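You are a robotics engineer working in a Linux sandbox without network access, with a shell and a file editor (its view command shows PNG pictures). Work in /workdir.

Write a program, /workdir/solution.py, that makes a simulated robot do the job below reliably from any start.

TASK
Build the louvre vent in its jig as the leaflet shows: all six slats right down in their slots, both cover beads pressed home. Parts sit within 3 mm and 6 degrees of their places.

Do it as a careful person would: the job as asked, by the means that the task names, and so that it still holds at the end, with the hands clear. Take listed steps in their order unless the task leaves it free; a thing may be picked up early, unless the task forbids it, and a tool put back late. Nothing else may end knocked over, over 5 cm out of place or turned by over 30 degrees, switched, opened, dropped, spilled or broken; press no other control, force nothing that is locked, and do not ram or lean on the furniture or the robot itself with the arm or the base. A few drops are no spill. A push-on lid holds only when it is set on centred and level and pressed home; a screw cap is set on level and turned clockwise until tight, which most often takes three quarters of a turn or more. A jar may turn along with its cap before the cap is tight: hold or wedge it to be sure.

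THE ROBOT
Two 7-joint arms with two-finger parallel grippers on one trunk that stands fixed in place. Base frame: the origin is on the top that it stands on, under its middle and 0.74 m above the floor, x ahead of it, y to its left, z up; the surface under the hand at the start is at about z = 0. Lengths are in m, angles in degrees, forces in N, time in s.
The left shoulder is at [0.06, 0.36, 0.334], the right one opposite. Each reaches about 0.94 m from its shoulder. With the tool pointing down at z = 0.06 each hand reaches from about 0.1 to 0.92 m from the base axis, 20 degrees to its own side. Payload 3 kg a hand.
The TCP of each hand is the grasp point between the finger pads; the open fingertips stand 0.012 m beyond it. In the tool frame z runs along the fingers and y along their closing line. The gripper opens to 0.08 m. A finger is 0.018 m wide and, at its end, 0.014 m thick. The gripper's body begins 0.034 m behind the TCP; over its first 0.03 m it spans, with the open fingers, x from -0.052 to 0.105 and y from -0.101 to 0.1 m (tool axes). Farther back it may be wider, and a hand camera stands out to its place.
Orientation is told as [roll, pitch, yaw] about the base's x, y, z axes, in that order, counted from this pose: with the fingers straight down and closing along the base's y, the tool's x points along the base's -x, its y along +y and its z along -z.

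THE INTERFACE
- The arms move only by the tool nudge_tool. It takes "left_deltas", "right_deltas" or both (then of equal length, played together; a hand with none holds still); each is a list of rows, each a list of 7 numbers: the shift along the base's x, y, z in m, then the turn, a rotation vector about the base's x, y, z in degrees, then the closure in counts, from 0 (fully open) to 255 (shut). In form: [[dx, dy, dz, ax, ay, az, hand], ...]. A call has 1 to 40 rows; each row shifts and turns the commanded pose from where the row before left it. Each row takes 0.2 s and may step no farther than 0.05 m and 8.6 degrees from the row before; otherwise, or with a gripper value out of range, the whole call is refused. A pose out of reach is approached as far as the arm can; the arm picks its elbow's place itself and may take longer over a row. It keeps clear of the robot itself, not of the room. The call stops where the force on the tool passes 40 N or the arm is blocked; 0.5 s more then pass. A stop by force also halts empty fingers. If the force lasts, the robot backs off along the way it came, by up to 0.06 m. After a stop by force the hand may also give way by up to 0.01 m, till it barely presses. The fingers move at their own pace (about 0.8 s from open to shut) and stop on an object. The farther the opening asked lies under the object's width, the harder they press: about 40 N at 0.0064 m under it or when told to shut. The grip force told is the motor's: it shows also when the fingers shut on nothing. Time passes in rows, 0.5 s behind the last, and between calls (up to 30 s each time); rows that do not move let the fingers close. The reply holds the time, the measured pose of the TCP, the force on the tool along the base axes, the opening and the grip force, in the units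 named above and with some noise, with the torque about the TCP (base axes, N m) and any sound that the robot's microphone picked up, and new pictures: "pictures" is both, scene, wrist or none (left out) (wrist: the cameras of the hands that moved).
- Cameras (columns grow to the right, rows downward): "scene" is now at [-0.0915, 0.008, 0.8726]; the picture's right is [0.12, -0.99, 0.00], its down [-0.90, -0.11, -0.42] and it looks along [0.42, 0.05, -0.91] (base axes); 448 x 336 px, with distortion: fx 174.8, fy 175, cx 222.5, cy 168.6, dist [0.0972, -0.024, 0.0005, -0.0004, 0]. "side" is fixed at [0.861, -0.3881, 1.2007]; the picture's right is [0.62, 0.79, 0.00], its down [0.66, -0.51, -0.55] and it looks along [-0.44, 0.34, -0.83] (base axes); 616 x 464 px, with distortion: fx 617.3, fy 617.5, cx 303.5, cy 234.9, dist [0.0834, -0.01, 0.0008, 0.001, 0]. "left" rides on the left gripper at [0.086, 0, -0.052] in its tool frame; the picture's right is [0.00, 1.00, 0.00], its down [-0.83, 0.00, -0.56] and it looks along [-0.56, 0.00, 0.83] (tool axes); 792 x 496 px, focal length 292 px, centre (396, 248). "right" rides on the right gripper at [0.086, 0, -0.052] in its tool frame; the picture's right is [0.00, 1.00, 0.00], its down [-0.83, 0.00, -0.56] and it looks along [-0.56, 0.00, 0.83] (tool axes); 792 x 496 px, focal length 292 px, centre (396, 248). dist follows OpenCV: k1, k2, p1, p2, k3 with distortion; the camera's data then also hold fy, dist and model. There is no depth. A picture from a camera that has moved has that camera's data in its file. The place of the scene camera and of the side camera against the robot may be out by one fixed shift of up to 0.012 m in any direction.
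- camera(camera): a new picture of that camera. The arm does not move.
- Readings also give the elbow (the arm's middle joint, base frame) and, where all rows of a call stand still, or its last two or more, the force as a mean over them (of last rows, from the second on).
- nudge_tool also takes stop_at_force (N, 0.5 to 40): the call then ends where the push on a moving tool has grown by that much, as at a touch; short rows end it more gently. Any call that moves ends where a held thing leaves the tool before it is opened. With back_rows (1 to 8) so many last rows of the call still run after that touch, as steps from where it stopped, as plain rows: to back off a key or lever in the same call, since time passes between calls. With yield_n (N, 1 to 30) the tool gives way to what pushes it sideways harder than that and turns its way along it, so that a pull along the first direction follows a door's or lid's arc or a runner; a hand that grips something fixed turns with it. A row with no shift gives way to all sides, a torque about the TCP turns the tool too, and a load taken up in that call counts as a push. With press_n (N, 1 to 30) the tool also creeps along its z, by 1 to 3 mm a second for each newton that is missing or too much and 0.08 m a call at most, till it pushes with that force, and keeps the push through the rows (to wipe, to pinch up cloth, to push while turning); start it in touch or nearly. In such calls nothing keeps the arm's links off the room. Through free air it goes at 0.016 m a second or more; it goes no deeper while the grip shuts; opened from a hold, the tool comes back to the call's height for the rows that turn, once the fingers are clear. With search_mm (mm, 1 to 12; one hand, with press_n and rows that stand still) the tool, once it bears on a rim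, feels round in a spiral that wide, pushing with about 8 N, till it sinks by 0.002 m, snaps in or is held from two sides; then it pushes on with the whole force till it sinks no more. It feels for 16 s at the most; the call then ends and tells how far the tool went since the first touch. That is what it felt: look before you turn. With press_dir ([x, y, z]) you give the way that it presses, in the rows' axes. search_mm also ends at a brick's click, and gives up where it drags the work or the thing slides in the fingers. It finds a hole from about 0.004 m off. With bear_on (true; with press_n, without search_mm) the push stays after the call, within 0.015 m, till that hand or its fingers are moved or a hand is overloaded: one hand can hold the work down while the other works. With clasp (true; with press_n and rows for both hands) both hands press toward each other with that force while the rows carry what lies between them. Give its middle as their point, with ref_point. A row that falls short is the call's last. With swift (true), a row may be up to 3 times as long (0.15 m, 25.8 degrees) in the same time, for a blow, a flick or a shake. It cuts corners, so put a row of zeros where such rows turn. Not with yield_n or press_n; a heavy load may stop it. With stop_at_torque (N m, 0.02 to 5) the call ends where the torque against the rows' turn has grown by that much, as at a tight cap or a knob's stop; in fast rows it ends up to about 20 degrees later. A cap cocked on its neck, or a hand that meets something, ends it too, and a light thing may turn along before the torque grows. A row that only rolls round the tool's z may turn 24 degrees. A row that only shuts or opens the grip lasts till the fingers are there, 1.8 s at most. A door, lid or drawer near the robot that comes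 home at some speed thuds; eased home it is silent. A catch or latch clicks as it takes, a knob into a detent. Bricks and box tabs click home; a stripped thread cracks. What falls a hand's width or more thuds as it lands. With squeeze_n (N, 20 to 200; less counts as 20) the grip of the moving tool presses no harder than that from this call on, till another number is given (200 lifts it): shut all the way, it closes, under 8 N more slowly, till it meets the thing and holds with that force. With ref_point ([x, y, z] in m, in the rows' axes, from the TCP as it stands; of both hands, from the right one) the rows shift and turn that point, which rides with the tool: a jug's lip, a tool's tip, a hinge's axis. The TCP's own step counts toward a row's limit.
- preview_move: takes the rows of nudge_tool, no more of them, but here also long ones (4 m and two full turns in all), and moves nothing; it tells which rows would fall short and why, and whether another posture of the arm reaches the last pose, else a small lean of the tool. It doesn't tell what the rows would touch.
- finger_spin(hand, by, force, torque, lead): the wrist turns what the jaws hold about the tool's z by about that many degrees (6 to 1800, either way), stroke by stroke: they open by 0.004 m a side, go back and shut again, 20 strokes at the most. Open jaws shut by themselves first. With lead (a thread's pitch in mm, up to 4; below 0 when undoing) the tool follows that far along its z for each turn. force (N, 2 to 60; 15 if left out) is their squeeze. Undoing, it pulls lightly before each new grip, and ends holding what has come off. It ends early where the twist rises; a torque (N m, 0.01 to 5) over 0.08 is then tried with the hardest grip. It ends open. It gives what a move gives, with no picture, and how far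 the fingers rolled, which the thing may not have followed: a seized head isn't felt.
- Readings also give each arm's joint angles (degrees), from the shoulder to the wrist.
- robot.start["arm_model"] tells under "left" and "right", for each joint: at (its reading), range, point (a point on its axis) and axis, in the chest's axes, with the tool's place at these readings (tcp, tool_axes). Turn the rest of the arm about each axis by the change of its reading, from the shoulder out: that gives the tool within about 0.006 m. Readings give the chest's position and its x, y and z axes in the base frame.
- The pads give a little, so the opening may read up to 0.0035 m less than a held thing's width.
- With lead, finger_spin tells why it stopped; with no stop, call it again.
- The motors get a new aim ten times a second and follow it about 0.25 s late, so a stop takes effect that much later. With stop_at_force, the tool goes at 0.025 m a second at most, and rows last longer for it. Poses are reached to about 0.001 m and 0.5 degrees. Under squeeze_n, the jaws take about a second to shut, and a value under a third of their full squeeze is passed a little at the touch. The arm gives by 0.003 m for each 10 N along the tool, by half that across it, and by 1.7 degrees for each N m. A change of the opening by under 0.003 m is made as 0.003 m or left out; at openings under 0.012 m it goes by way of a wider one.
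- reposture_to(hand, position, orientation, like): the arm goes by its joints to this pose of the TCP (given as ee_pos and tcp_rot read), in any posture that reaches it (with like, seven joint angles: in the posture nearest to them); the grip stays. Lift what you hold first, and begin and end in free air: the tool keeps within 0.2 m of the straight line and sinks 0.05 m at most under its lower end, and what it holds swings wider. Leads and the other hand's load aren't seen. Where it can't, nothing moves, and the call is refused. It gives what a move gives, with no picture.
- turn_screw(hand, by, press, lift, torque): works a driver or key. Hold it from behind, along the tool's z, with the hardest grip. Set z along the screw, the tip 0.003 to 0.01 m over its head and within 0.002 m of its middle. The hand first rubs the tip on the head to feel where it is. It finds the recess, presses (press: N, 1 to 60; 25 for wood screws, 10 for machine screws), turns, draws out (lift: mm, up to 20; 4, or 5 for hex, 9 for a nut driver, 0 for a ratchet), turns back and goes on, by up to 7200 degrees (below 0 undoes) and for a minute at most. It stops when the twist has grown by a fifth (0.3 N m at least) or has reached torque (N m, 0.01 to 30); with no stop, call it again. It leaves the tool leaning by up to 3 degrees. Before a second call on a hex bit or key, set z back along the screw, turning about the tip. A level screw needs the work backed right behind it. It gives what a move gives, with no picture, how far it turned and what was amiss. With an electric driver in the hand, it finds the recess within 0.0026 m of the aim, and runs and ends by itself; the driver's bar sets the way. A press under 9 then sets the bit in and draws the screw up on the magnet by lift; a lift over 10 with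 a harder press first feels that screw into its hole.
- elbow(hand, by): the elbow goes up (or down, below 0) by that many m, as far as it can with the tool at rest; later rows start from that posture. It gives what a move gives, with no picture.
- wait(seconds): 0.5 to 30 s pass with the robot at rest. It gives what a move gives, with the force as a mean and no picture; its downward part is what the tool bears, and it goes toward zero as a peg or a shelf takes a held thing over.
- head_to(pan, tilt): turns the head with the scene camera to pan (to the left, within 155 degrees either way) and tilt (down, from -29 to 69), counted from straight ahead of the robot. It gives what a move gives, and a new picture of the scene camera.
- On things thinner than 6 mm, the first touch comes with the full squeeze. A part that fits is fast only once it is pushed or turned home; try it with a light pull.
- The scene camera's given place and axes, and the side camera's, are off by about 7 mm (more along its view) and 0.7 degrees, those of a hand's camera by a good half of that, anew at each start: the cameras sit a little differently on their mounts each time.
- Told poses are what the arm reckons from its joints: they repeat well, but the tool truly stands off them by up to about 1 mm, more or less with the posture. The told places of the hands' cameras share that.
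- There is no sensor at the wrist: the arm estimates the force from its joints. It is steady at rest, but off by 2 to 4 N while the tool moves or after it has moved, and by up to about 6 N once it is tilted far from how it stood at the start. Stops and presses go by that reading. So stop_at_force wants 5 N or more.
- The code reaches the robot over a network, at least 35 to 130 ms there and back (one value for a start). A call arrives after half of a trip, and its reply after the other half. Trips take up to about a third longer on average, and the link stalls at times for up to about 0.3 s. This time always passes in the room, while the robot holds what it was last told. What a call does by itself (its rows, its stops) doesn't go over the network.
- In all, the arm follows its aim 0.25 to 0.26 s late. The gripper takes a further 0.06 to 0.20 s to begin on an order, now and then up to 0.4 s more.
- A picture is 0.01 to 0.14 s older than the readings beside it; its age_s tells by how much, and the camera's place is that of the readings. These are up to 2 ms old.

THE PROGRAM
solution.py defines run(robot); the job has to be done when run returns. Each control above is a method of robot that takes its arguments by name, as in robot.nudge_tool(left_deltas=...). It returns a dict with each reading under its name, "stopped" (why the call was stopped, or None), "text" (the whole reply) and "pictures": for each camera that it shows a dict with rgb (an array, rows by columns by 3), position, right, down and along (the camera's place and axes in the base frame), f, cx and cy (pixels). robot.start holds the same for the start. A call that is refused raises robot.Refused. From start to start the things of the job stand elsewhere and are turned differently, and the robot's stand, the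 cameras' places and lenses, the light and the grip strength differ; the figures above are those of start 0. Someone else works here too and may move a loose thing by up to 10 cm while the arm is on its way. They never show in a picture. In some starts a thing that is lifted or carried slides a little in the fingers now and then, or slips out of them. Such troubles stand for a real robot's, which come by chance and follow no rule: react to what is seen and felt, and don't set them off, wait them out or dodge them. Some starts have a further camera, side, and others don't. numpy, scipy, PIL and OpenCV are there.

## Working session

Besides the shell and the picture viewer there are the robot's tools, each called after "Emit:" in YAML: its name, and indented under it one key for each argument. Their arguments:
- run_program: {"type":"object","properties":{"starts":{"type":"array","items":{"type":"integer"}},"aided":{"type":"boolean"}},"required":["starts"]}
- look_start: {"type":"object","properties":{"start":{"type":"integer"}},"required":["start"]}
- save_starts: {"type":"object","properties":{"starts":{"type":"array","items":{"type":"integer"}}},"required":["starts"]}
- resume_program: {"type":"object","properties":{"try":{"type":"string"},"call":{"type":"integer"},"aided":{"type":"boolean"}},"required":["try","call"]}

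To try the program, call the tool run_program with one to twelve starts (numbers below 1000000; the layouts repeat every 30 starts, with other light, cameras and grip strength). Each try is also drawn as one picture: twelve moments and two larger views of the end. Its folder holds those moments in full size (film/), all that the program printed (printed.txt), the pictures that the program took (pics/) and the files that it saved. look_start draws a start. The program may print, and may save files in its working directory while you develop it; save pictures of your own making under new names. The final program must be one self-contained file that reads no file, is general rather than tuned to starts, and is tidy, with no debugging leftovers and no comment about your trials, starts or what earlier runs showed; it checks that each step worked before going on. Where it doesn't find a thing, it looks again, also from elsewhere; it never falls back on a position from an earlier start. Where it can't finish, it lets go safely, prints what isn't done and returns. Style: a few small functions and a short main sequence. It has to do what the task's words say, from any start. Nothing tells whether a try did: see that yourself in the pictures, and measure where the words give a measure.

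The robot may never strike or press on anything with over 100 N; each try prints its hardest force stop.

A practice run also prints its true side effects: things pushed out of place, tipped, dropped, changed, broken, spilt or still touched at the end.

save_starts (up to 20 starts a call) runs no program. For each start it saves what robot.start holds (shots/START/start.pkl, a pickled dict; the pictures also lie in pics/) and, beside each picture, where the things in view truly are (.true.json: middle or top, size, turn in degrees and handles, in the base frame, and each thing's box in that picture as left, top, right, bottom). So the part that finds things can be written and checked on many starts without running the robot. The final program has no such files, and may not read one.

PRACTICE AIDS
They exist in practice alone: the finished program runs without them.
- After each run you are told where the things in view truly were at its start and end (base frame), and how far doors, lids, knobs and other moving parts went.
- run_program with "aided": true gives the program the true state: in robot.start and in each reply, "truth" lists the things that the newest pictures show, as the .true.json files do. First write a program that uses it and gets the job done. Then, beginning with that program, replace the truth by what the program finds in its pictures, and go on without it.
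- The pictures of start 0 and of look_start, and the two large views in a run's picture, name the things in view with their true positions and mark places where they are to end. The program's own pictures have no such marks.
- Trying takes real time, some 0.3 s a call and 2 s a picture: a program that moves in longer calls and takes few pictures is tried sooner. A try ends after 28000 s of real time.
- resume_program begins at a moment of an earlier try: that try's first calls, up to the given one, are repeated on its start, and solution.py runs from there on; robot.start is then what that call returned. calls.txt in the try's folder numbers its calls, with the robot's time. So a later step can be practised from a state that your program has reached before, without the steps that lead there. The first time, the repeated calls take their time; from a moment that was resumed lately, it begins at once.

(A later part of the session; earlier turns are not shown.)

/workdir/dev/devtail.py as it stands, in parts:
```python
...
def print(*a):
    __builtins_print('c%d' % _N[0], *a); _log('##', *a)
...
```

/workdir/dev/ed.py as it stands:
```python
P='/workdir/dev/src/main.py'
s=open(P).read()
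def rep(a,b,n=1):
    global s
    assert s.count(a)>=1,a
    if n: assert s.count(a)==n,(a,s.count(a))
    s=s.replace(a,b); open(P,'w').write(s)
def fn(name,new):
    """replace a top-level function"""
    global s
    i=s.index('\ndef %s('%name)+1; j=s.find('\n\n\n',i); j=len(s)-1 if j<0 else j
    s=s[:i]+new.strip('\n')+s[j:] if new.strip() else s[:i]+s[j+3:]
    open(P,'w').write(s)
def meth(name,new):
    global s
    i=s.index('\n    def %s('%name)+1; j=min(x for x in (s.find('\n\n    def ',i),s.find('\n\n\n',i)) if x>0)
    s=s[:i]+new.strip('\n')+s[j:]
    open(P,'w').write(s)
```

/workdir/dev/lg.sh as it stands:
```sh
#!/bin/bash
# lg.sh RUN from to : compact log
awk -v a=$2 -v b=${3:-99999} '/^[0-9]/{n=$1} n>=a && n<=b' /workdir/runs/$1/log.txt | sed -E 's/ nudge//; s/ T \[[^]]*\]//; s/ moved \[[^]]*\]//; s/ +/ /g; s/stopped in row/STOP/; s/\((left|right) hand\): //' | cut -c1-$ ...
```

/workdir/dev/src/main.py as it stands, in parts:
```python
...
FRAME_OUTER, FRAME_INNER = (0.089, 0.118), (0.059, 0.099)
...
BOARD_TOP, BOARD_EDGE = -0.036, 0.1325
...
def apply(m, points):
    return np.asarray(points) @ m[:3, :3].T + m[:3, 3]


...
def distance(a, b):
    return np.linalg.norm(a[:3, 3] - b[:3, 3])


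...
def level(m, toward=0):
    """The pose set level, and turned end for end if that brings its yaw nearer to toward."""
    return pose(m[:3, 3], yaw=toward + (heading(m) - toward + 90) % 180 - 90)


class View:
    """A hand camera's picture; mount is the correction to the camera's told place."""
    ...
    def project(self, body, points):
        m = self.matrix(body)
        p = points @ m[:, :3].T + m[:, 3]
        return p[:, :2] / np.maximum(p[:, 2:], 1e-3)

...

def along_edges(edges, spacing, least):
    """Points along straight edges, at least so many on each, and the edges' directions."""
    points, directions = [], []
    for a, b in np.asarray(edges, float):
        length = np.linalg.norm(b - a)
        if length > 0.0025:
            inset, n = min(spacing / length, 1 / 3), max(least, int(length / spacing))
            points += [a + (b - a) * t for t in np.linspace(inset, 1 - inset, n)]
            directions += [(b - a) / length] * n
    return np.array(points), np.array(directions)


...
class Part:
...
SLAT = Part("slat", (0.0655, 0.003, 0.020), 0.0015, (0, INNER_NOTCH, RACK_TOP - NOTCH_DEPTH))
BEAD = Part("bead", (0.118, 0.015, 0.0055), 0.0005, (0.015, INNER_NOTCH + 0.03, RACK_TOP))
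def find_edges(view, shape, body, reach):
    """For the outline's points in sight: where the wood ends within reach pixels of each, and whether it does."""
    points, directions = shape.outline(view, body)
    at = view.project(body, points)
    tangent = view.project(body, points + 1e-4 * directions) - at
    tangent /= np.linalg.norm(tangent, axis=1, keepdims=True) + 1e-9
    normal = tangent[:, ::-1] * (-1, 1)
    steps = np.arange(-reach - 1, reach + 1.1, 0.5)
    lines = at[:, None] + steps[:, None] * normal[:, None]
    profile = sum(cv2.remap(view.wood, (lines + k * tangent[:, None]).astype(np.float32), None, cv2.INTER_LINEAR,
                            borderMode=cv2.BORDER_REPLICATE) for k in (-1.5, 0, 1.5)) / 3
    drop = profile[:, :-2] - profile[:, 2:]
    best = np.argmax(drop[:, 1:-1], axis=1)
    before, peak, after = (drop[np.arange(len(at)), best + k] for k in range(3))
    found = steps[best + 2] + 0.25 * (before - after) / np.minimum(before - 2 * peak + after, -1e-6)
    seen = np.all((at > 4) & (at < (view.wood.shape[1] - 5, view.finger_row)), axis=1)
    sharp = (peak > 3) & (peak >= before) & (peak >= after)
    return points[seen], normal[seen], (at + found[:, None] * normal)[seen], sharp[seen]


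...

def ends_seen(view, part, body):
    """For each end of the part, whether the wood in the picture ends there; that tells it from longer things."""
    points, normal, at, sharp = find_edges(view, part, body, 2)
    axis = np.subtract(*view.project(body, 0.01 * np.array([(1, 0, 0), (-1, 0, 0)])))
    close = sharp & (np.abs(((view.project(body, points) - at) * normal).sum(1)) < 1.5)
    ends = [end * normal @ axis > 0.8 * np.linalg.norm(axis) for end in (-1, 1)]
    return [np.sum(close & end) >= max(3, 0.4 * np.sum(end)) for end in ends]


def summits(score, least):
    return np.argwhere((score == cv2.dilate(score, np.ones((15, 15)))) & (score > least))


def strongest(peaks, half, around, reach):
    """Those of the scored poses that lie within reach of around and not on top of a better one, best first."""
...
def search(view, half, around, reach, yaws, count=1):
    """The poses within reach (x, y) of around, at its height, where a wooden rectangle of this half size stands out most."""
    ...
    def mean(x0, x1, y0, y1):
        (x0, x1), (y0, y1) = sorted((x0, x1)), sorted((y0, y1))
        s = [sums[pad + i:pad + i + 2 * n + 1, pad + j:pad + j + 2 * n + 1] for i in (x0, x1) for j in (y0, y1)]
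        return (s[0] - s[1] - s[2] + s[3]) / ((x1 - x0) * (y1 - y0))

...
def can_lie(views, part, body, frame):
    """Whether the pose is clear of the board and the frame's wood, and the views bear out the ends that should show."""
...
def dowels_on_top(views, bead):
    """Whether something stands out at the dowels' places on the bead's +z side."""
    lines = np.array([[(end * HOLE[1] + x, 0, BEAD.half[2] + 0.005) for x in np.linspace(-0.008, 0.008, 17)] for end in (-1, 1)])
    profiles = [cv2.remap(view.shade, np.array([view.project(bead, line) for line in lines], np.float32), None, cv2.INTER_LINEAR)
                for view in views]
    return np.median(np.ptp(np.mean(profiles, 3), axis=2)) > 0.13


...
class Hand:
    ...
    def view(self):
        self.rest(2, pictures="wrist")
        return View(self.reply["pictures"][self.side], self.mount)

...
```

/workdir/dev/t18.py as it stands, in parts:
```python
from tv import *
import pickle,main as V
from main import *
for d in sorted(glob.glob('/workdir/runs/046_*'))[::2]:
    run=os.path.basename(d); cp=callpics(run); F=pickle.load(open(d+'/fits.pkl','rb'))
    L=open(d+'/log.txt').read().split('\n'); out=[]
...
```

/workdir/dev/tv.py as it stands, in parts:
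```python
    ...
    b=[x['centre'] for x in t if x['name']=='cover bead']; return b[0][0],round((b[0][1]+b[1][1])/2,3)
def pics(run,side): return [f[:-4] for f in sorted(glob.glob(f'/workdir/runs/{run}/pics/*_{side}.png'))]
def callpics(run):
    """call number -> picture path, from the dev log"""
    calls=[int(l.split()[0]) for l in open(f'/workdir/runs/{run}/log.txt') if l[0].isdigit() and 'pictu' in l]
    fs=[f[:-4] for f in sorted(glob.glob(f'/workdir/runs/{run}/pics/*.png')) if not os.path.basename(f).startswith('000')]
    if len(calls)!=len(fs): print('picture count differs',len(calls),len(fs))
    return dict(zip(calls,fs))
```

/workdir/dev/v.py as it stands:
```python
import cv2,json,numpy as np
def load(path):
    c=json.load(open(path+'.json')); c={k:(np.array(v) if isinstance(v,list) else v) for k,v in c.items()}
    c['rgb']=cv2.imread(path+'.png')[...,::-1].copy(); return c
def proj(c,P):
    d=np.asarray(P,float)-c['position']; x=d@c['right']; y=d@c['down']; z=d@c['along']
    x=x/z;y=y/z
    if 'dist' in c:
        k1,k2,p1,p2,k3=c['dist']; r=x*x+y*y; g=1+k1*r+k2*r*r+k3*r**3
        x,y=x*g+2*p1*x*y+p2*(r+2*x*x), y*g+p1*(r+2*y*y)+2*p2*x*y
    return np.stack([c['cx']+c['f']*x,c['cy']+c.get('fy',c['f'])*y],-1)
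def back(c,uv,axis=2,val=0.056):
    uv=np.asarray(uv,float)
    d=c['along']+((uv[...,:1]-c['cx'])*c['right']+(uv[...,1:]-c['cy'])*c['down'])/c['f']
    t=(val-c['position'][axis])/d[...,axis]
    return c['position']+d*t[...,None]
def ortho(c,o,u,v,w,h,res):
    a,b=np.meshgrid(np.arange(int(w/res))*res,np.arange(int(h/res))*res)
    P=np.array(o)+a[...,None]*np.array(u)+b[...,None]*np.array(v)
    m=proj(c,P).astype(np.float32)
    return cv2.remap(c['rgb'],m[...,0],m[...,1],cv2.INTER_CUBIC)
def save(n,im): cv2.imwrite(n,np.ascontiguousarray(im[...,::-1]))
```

View /workdir/dev/t.png

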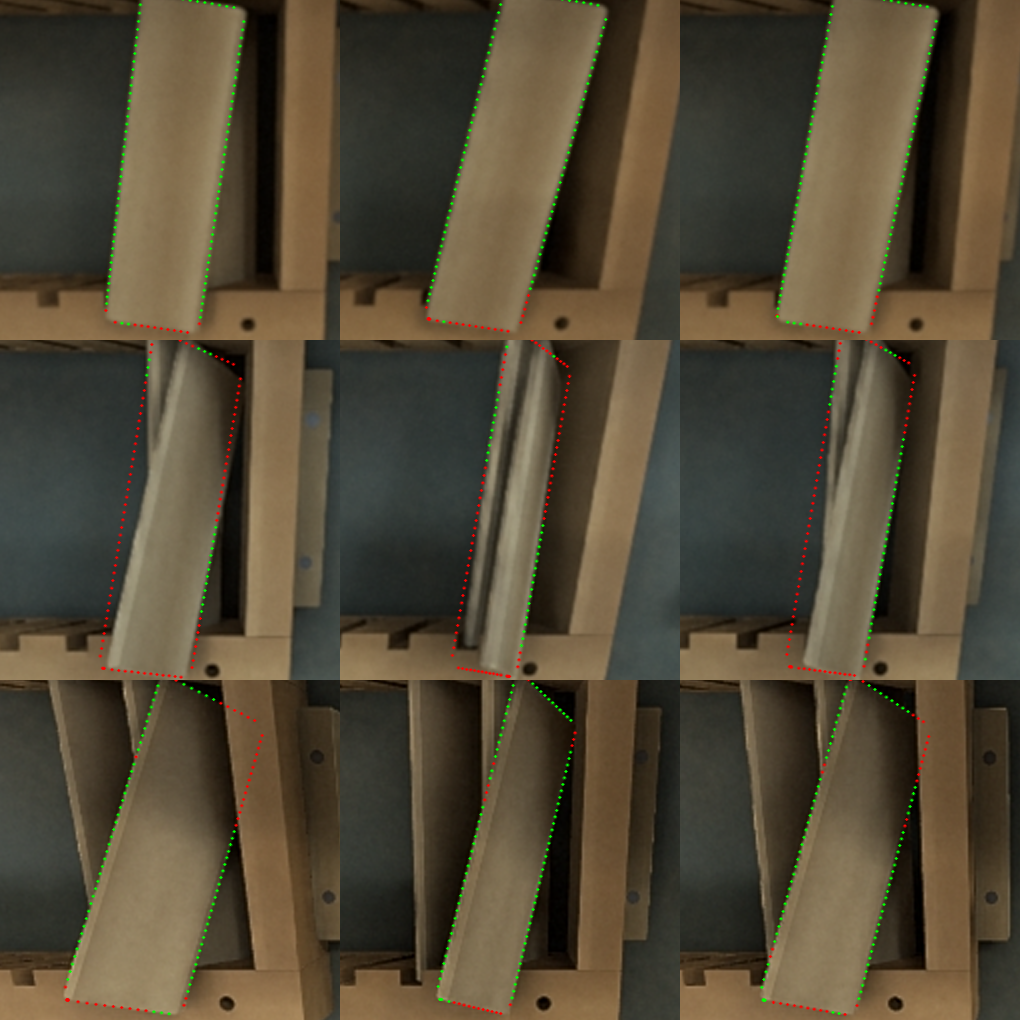

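```bash
cd /workdir/dev; cat > t20.py <<'E'
"""collects, for all 3-view fits with support > .45, the end measures and the truth error"""
from tv import *
import pickle,re,main as V
from main import *
def steps(view,part,body):
    points,normal,_,_=find_edges(view,part,body,2); at=view.project(body,points)
    axis=np.subtract(*view.project(body,0.01*np.array([(1,0,0),(-1,0,0)])))
    prof=np.array([cv2.remap(view.shade,(at+k*normal)[None].astype(np.float32),None,cv2.INTER_LINEAR,borderMode=cv2.BORDER_REPLICATE)[0] for k in range(-7,8)]) if len(at) else np.zeros((15,0,3))
    return [prof[:,end*normal@axis>0.8*np.linalg.norm(axis)] for end in (-1,1)]
out=[]
for d in [d for p in sys.argv[2:] for d in sorted(glob.glob('/workdir/runs/'+p))]:
    run=os.path.basename(d); cp=callpics(run); F=pickle.load(open(d+'/fits.pkl','rb'))
    L=[l for l in open(d+'/log.txt') if re.match(r'   fit (slat|bead) \[\d+, \d+, \d+\]',l)]; k=0; key=None; done=[]
    for f in F:
        if f['name']=='frame' and f['sup']>.6: frame=f['pose']
        if f['name'] in('slat','bead') and len(f['calls'])==3:
            l=L[k]; k+=1
            if f['sup']<.45: continue
            if key!=f['calls']: key=f['calls']; vs=[View(load(cp[c]),f['mount']) for c in key]; done=[]
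            b=f['pose']
            if any(distance(b,o)<.002 for o in done): continue
            done.append(b); part=SLAT if f['name']=='slat' else BEAD
            m=re.search(r'ERR \[([^]]*)\]',l); err=np.array([float(x) for x in m.group(1).split()]) if m else np.full(3,np.nan)
            out.append(dict(run=run,calls=key,name=f['name'],sup=f['sup'],local=np.linalg.inv(level(frame))@b,err=err,ok=can_lie(vs,part,b,level(frame)),seen=np.array([ends_seen(v,part,b) for v in vs]),prof=[steps(v,part,b) for v in vs]))
pickle.dump(out,open(sys.argv[1],'wb')); print(len(out))
E
(python3 t20.py /tmp/e1.pkl '049_start40[0-4]' & python3 t20.py /tmp/e2.pkl '049_start40[5-9]' '041_*'; wait)
cat > t21.py <<'E'
from tv import *
import pickle
from main import *
D=pickle.load(open('/tmp/e1.pkl','rb'))+pickle.load(open('/tmp/e2.pkl','rb'))
def hue(p):
    if p.shape[1]<3: return 0
    s=np.median(p[4:6].mean(0)-p[9:11].mean(0),0); return np.ptp(s)
def lum(p):
    if p.shape[1]<3: return 0
    s=np.median(p[4:6].mean(0)-p[9:11].mean(0),0); return s.mean()
rows=[]
for d in D:
    part=SLAT if d['name']=='slat' else BEAD; local=d['local']; middle=np.abs(local[:2,3])
    if (local[2,3]<0 and all(middle<FRAME_OUTER) and any(middle>FRAME_INNER)) or apply(local,part.corners)[:,2].min()<BOARD_TOP-.006 or d['ok'] or d['sup']<.5: continue
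    ends=apply(local,[(e*part.half[0],0,0) for e in(-1,1)]); seen=d['seen'].sum(0)>=2
    on=np.all(np.abs(ends[:,:2])<np.add(FRAME_OUTER,.003),1)&(ends[:,2]>-.003)
    if not all(seen|on): continue
    h=[np.median([hue(v[e]) for v in d['prof']]) for e in(0,1) if not seen[e]]; l=[np.median([lum(v[e]) for v in d['prof']]) for e in(0,1) if not seen[e]]
    rows.append((np.linalg.norm(d['err'])<6,min(h) if h else 9,'%s %s %d sup %.2f at %s %s seen %s hue %s lum %s err %s'%(d['run'][-3:],d['name'],d['calls'][0],d['sup'],(local[:3,3]*1000).round(),Rotation.from_matrix(local[:3,:3]).as_euler('xyz',degrees=True).round(),seen.astype(int),np.round(h,3),np.round(l,2),np.linalg.norm(d['err']).round())))
for t in (True,False):
    r=sorted([x for x in rows if x[0]==t],key=lambda x:x[1],reverse=not t); print(t,len(r))
    for x in r[:14]: print('  ',re.sub(' +',' ',x[2]))
E
sed -i 's/^import pickle$/import pickle,re/' t21.py; python3 t21.py
```

```text
622
481
True 51
   401 slat 93 sup 0.88 at [ 9. 57. 2.] [91. -1. -6.] seen [0 1] hue [0.] lum [0.] err 1.0
   401 slat 96 sup 0.96 at [ 9. 57. 2.] [90. -1. -6.] seen [1 0] hue [0.] lum [0.] err 1.0
   401 slat 125 sup 0.87 at [ 9. 57. 3.] [91. -1. -6.] seen [0 1] hue [0.] lum [0.] err 1.0
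   401 slat 128 sup 0.97 at [ 9. 57. 2.] [91. -1. -6.] seen [1 0] hue [0.] lum [0.] err 0.0
   401 slat 157 sup 0.90 at [ 9. 57. 2.] [91. -1. -6.] seen [0 1] hue [0.] lum [0.] err 1.0
   401 slat 160 sup 0.97 at [ 9. 57. 3.] [91. -1. -6.] seen [1 0] hue [0.] lum [0.] err 1.0
   401 slat 189 sup 0.87 at [ 9. 56. 3.] [91. -1. -6.] seen [0 1] hue [0.] lum [0.] err 1.0
   401 slat 192 sup 0.99 at [ 9. 57. 2.] [91. -1. -6.] seen [1 0] hue [0.] lum [0.] err 0.0
   402 slat 122 sup 0.87 at [ 8. 62. 2.] [ 91. -2. -10.] seen [0 1] hue [0.] lum [0.] err 1.0
   402 slat 125 sup 0.97 at [ 9. 62. 2.] [ 90. -1. -10.] seen [1 0] hue [0.] lum [0.] err 1.0
   402 slat 125 sup 0.69 at [ 9. 61. -3.] [ 72. -1. -10.] seen [1 0] hue [0.] lum [0.] err 5.0
   402 slat 154 sup 0.88 at [ 9. 61. 2.] [ 91. -2. -10.] seen [0 1] hue [0.] lum [0.] err 1.0
   402 slat 157 sup 0.97 at [ 9. 62. 2.] [ 90. -1. -10.] seen [1 0] hue [0.] lum [0.] err 1.0
   402 slat 157 sup 0.68 at [ 9. 61. -3.] [ 73. -1. -10.] seen [1 0] hue [0.] lum [0.] err 5.0
False 53
   409 slat 82 sup 0.71 at [ 75. -15. 6.] [ 41. -0. -90.] seen [0 1] hue [0.01] lum [-0.02] err 98.0
   409 slat 114 sup 0.72 at [ 75. -15. 6.] [ 41. -0. -90.] seen [0 1] hue [0.01] lum [-0.02] err 98.0
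   405 slat 146 sup 0.69 at [ 77. -16. 3.] [ 73. 3. -89.] seen [0 1] hue [0.01] lum [-0.] err 84.0
   408 slat 183 sup 0.66 at [-78. -16. 1.] [103. 2. -91.] seen [0 1] hue [0.01] lum [0.01] err 100.0
   409 slat 114 sup 0.69 at [75. -8. 7.] [ 41. 1. -90.] seen [0 0] hue [0.01 0.01] lum [0.01 0.02] err 94.0
   400 slat 51 sup 0.68 at [ 78. -18. 0.] [ 78. 4. -89.] seen [0 1] hue [0.01] lum [0.01] err 122.0
   400 slat 51 sup 0.67 at [ 73. -17. 5.] [ 56. 5. -89.] seen [0 0] hue [0.01 0.01] lum [ 0.02 -0.01] err 119.0
   409 slat 82 sup 0.68 at [ 75. -10. 5.] [ 42. 3. -90.] seen [0 0] hue [0.01 0.01] lum [0. 0.01] err 95.0
   408 slat 49 sup 0.67 at [ 74. -17. 5.] [ 57. 5. -88.] seen [0 0] hue [0.01 0.02] lum [0.01 0.01] err 193.0
   407 slat 147 sup 0.70 at [ 78. -17. 0.] [ 76. 3. -89.] seen [0 1] hue [0.01] lum [0.01] err 79.0
   405 slat 146 sup 0.70 at [ 74. -17. 4.] [ 57. 4. -88.] seen [0 0] hue [0.01 0.03] lum [0. 0.14] err 82.0
   409 slat 140 sup 0.68 at [ 78. -17. 1.] [ 76. 3. -89.] seen [0 1] hue [0.01] lum [0.01] err 100.0
   400 slat 129 sup 0.54 at [-74. -15. 0.] [120. -8. -87.] seen [1 0] hue [0.01] lum [-0.01] err 81.0
   400 slat 129 sup 0.53 at [ -8. -119. -2.] [101. -0. 0.] seen [0 1] hue [0.01] lum [-0.04] err 36.0
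```

```bash
cd /workdir/dev; sed -i 's/if x\[0\]==t\]/if x[0]==t and x[1]>0]/; s/r\[:14\]/r[:22 if t else 0]/; s/np.round(h,3)/(np.array(h)*100).round(1)/' t21.py; echo "print(np.round(sorted(x[1] for x in rows if not x[0])[-8:],3)*100)" >> t21.py; python3 t21.py
```

```text
True 30
   401 slat 113 sup 0.65 at [12. 56. 3.] [93. -1. -6.] seen [0 0] hue [1.1 4.1] lum [ 0.1 -0.04] err 3.0
   402 slat 113 sup 0.69 at [ 7. 62. 3.] [ 89. -1. -10.] seen [0 0] hue [6.5 7.2] lum [-0.15 0.15] err 2.0
   401 slat 145 sup 0.80 at [ 9. 57. 3.] [93. -1. -6.] seen [1 0] hue [10.1] lum [0.13] err 2.0
   401 slat 81 sup 0.80 at [ 9. 57. 3.] [93. -1. -6.] seen [1 0] hue [11.1] lum [0.15] err 2.0
   401 slat 177 sup 0.80 at [ 9. 57. 3.] [93. -1. -6.] seen [1 0] hue [11.1] lum [0.15] err 2.0
   402 slat 206 sup 0.82 at [ 9. 62. 3.] [ 93. -1. -10.] seen [1 0] hue [11.3] lum [0.16] err 1.0
   402 slat 174 sup 0.83 at [ 9. 61. 3.] [ 93. -1. -10.] seen [1 0] hue [11.5] lum [0.17] err 1.0
   402 slat 110 sup 0.82 at [ 9. 62. 2.] [ 93. -1. -10.] seen [1 0] hue [11.7] lum [0.17] err 1.0
   401 slat 113 sup 0.81 at [ 9. 57. 2.] [93. -1. -6.] seen [1 0] hue [11.8] lum [0.17] err 1.0
   178 bead 248 sup 0.78 at [63. 12. 9.] [ 1. -3. -84.] seen [1 0] hue [12.] lum [0.13] err 1.0
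   401 slat 52 sup 0.81 at [ 9. 54. 2.] [90. -1. -9.] seen [1 0] hue [12.5] lum [0.19] err 1.0
   401 slat 116 sup 0.80 at [ 9. 57. 2.] [89. -1. -6.] seen [1 0] hue [12.6] lum [0.25] err 1.0
   409 slat 172 sup 0.72 at [ 9. 70. -1.] [ 46. -18. -14.] seen [1 0] hue [12.7] lum [0.19] err 1.0
   178 bead 230 sup 0.80 at [63. 12. 9.] [ -0. -3. -84.] seen [1 0] hue [12.7] lum [0.08] err 1.0
   402 slat 142 sup 0.82 at [ 9. 61. 2.] [ 93. -1. -10.] seen [1 0] hue [12.9] lum [0.18] err 1.0
   401 slat 148 sup 0.80 at [ 9. 57. 2.] [89. -1. -6.] seen [1 0] hue [13.] lum [0.23] err 1.0
   409 slat 102 sup 0.70 at [ 9. 70. -0.] [ 46. -18. -14.] seen [1 0] hue [13.1] lum [0.22] err 1.0
   401 slat 180 sup 0.82 at [ 9. 57. 2.] [89. -1. -6.] seen [1 0] hue [13.6] lum [0.24] err 1.0
   402 slat 145 sup 0.83 at [ 9. 62. 2.] [ 90. -1. -10.] seen [1 0] hue [13.8] lum [0.24] err 1.0
   178 bead 236 sup 0.79 at [64. 12. 9.] [ -0. -3. -84.] seen [1 0] hue [13.9] lum [0.11] err 1.0
   409 slat 70 sup 0.71 at [ 9. 70. 0.] [ 45. -18. -14.] seen [1 0] hue [13.9] lum [0.19] err 1.0
   401 slat 84 sup 0.81 at [ 9. 57. 2.] [89. -1. -5.] seen [1 0] hue [14.] lum [0.24] err 1.0
False 53
[0.8 0.8 0.8 0.9 0.9 1.1 1.3 1.4]
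```

```bash
cd /workdir/dev; python3 - <<'E'
from ed import *
fn('ends_seen','''
def ends_seen(view, part, body):
    """For each end of the part, whether the wood in the picture ends or changes its hue there; that tells it from longer things."""
    points, normal, at, sharp = find_edges(view, part, body, 2)
    outline, axis = view.project(body, points), np.subtract(*view.project(body, 0.01 * np.array([(1, 0, 0), (-1, 0, 0)])))
    close = sharp & (np.abs(((outline - at) * normal).sum(1)) < 1.5)

    def seen(end):
        inside, outside = sample(view.shade, [outline[end] + k * normal[end] for k in (-2.5, 2.5)])
        return np.sum(close[end]) >= max(3, 0.4 * np.sum(end)) or np.ptp(np.median(inside - outside, 0)) > 0.05

    ends = [side * normal @ axis > 0.8 * np.linalg.norm(axis) for side in (-1, 1)]
    return [np.sum(end) >= 3 and seen(end) for end in ends]
''')
rep('''def along_edges(''','''def sample(image, pixels):
    return cv2.remap(image, np.asarray(pixels, np.float32), None, cv2.INTER_LINEAR, borderMode=cv2.BORDER_REPLICATE)


def along_edges(''')
rep('''    profile = sum(cv2.remap(view.wood, (lines + k * tangent[:, None]).astype(np.float32), None, cv2.INTER_LINEAR,
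                            borderMode=cv2.BORDER_REPLICATE) for k in (-1.5, 0, 1.5)) / 3
''','''    profile = sum(sample(view.wood, lines + k * tangent[:, None]) for k in (-1.5, 0, 1.5)) / 3
''')
rep('''    profiles = [cv2.remap(view.shade, np.array([view.project(bead, line) for line in lines], np.float32), None, cv2.INTER_LINEAR)
                for view in views]
''','''    profiles = [sample(view.shade, [view.project(bead, line) for line in lines]) for view in views]
''')
E
(python3 t20.py /tmp/f1.pkl '049_start40[0-4]' & python3 t20.py /tmp/f2.pkl '049_start40[5-9]' '041_*'; wait)
python3 - <<'E'
import pickle,numpy as np
from scipy.spatial.transform import Rotation
L=lambda p:pickle.load(open(p,'rb'))
A=L('/tmp/e1.pkl')+L('/tmp/e2.pkl'); B=L('/tmp/f1.pkl')+L('/tmp/f2.pkl'); good=0
for a,b in zip(A,B):
    if b['sup']>.5 and b['ok'] and (not np.linalg.norm(b['err'])<6):
        print('old' if a['ok'] else 'NEW',b['run'][-3:],b['name'],b['calls'][0],round(b['sup'],2),(b['local'][:3,3]*1000).round(),Rotation.from_matrix(b['local'][:3,:3]).as_euler('xyz',degrees=True).round(),b['err'])
    elif b['ok'] and not a['ok']: good+=1
    if a['ok'] and not b['ok']: print('lost')
print('newly right',good)
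E
W=200 ./lg.sh 049_start404 86 126 | grep -v "search\|fit \|pictu\|survey" | sed -E 's/ t[0-9]+ n([0-9]+)/ n\1/; s/\[ ?-?[0-9]+( -?[0-9]+){6}\]//' | cut -c1-140;  W=200 ./lg.sh 049_start403 97 101 | grep -v "search\|fit \|pictu\|survey" | sed -E 's/ t[0-9]+ n([0-9]+)/ n\1/; s/\[ ?-?[0-9]+( -?[0-9]+){6}\]//' | cut -c1-140
```

```text
622
481
NEW 409 slat 137 0.67 [17. 68.  3.] [ 46. -18. -14.] [ 7.2 -2.5  2.9]
old 161 bead 153 0.56 [ -9. 321.  -6.] [71.  0.  2.] [-9.1 -3.3 10.6]
old 161 bead 153 0.98 [ -0. 326. -23.] [-37.   0.   2.] [-0.4 -5.1 -8.6]
old 161 bead 156 0.97 [ -1. 326. -24.] [-37.   0.   2.] [-0.5 -5.4 -8.9]
old 161 bead 183 0.95 [  0. 325. -23.] [-38.   0.   2.] [ 0.1 -5.4 -7.7]
old 161 bead 186 0.97 [ -0. 325. -24.] [-37.   0.   2.] [-0.3 -5.6 -8.9]
NEW 161 bead 198 0.75 [  9. 325. -28.] [-6.  0.  0.] [  0.3  -4.1 -13.2]
old 161 bead 198 0.53 [ 15. 321.  -7.] [69.  0.  0.] [ 6.3 -3.3 10.6]
old 161 bead 198 0.94 [  8. 326. -23.] [-36.   0.   0.] [-0.8 -5.4 -7.5]
NEW 161 bead 201 0.59 [ 18. 321.  -8.] [70.  0.  0.] [ 8.8 -3.5 10.5]
old 161 bead 201 0.93 [  8. 326. -24.] [-36.   0.   0.] [-0.8 -5.5 -8. ]
old 162 bead 206 0.54 [ 18. 169. -10.] [90.  0. -1.] [ 9.6 14.2 16.8]
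old 162 bead 209 0.56 [ 19. 163. -14.] [115.   0.  -1.] [11.1  7.9 14.2]
old 162 bead 209 0.68 [  8. 160. -31.] [ 1.  0. -1.] [ 0.5  0.1 -8.9]
old 178 bead 264 0.93 [64.  9.  4.] [  3.  -4. -84.] [ 0.4 -3.  -5.4]
old 178 bead 326 0.6 [  15. -151.  -15.] [117.  -0.  -3.] [ 6.9  7.6 13.9]
old 178 bead 326 0.76 [   8. -155.  -29.] [30. -0. -3.] [-0.6  2.4 -5.9]
old 178 bead 329 0.62 [  19. -151.  -15.] [114.  -0.  -3.] [10.3  7.8 13.7]
old 178 bead 329 0.8 [   8. -154.  -33.] [ 2. -0. -3.] [ -0.6   0.8 -10.3]
old 178 bead 356 0.95 [  16. -224.   -7.] [91. -0.  0.] [-1.   9.4 -0.3]
old 178 bead 359 0.8 [  16. -224.   -7.] [92. -0.  0.] [-0.8  9.6 -0.2]
newly right 34
86 l n1 g255 [422.6 277.2 130.2] [0.2, 21.1, -1.7] F [0.3, 2.8, 0.7] op0.0  
87 l n2 g255 [396.8 273.5 86.7] [0.0, 10.0, -1.6] F [-0.3, 0.7, 1.0] op0.0  
88 l n27 g255 stop_ [397.4 273.5 39.1] [0.0, 10.0, -1.6] F [0.3, 2.4, 1.0] op0.0  STOP 27 TOUCH
89 l n21 g255 press,press [456.6 273.7 37.2] [-0.1, 10.1, -1.7] F [-0.5, 0.5, 7.2] op0.0  
90 l n7 g255 [456.6 273.8 95.3] [0.0, 10.0, -1.6] F [-0.1, 2.0, -0.9] op0.0  
91 l n1 g255 [456.7 273.9 96.3] [0.0, 10.0, -1.6] F [0.1, 1.6, -0.6] op0.0  
 LOOSE slat (array([ 28., 156., -33.]), array([-86., -1., 0.]))
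98 l n1 g255 [450.1 277.8 120.3] [0.0, 21.0, 0.2] F [-0.7, 1.1, -0.4] op0.0  
99 l n2 g255 [423.6 276.7 81.5] [0.2, 10.1, 0.4] F [-0.1, 1.1, -0.1] op0.0  
100 l n24 g255 stop_ [423.6 276.6 39.1] [0.2, 10.1, 0.3] F [-0.1, 2.3, 1.1] op0.0  STOP 24 TOUCH
101 l n11 g255 press,press [455.2 276.8 39. ] [0.1, 10.1, 0.4] F [-2.9, 2.1, 6.9] op0.0  
102 l n6 g255 [454.9 276.8 96.7] [0.2, 10.1, 0.3] F [-1.0, 0.3, -0.2] op0.0  
103 l n1 g255 [456.1 276.1 99.3] [0.2, 10.1, 0.3] F [0.1, 0.0, -0.4] op0.0  
 LOOSE slat (array([ 44., 156., -33.]), array([89., -0., -0.]))
110 l n1 g255 [465.8 277.3 121.4] [0.0, 21.1, -0.1] F [-0.3, 2.0, -1.4] op0.0  
111 l n2 g255 [439.9 277.3 81.5] [0.1, 9.9, -0.3] F [0.5, 1.3, 1.5] op0.0  
112 l n24 g255 stop_ [441.1 277.1 40.3] [0.0, 9.8, -0.3] F [1.7, 0.5, 1.1] op0.0  STOP 24 TOUCH
113 l n6 g255 press,press [455. 277.5 39.1] [0.1, 10.0, -0.3] F [-2.8, 2.0, 6.8] op0.0  
114 l n6 g255 [455.5 277.4 96.6] [0.1, 10.0, -0.2] F [-0.3, 0.5, -0.3] op0.0  
115 l n1 g255 [455.3 277.3 98.8] [0.1, 10.0, -0.2] F [-0.4, 0.3, 0.2] op0.0  
 LOOSE slat (array([ 48., 156., -33.]), array([-86., -1., 0.]))
122 l n1 g255 [470.6 277.3 121.2] [0.0, 21.0, -0.4] F [-0.1, 0.5, 1.1] op0.0  
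123 l n2 g255 [443.9 276.3 82.1] [-0.1, 10.1, 0.1] F [1.0, 1.5, -0.3] op0.0  
124 l n25 g255 stop_ [443.8 276.6 39. ] [-0.1, 10.2, 0.1] F [-0.1, 0.9, 1.1] op0.0  STOP 24 TOUCH
125 l n5 g255 press,press [449.5 276.8 39.3] [0.0, 10.2, 0.2] F [-0.7, 0.8, 0.7] op0.0  STOP 4 the force on the tool passed its limit at 40 
126 l n7 g255 [449.4 276.7 99.2] [-0.1, 10.2, 0.2] F [0.0, 2.2, -0.2] op0.0  
 LOOSE slat (array([ 46., 154., -33.]), array([-85., -1., -1.]))
98 l n1 g255 [467.6 73.5 120.8] [-0.1, 21.0, -1.0] F [-1.5, -0.3, 0.2] op0.0  
99 l n2 g255 [441.7 73.4 81.4] [-0.2, 10.0, -0.7] F [-1.6, 0.7, -1.2] op0.0  
100 l n24 g255 stop_ [441.6 73.1 40.1] [0.0, 10.1, -0.9] F [-1.2, -0.3, -1.3] op0.1  STOP 23 the force on the tool passed its limit at 40 N 
101 l n5 g255 press,press [453.6 72.8 39.8] [-0.1, 9.9, -0.8] F [-5.0, 0.3, 8.3] op0.1  
```

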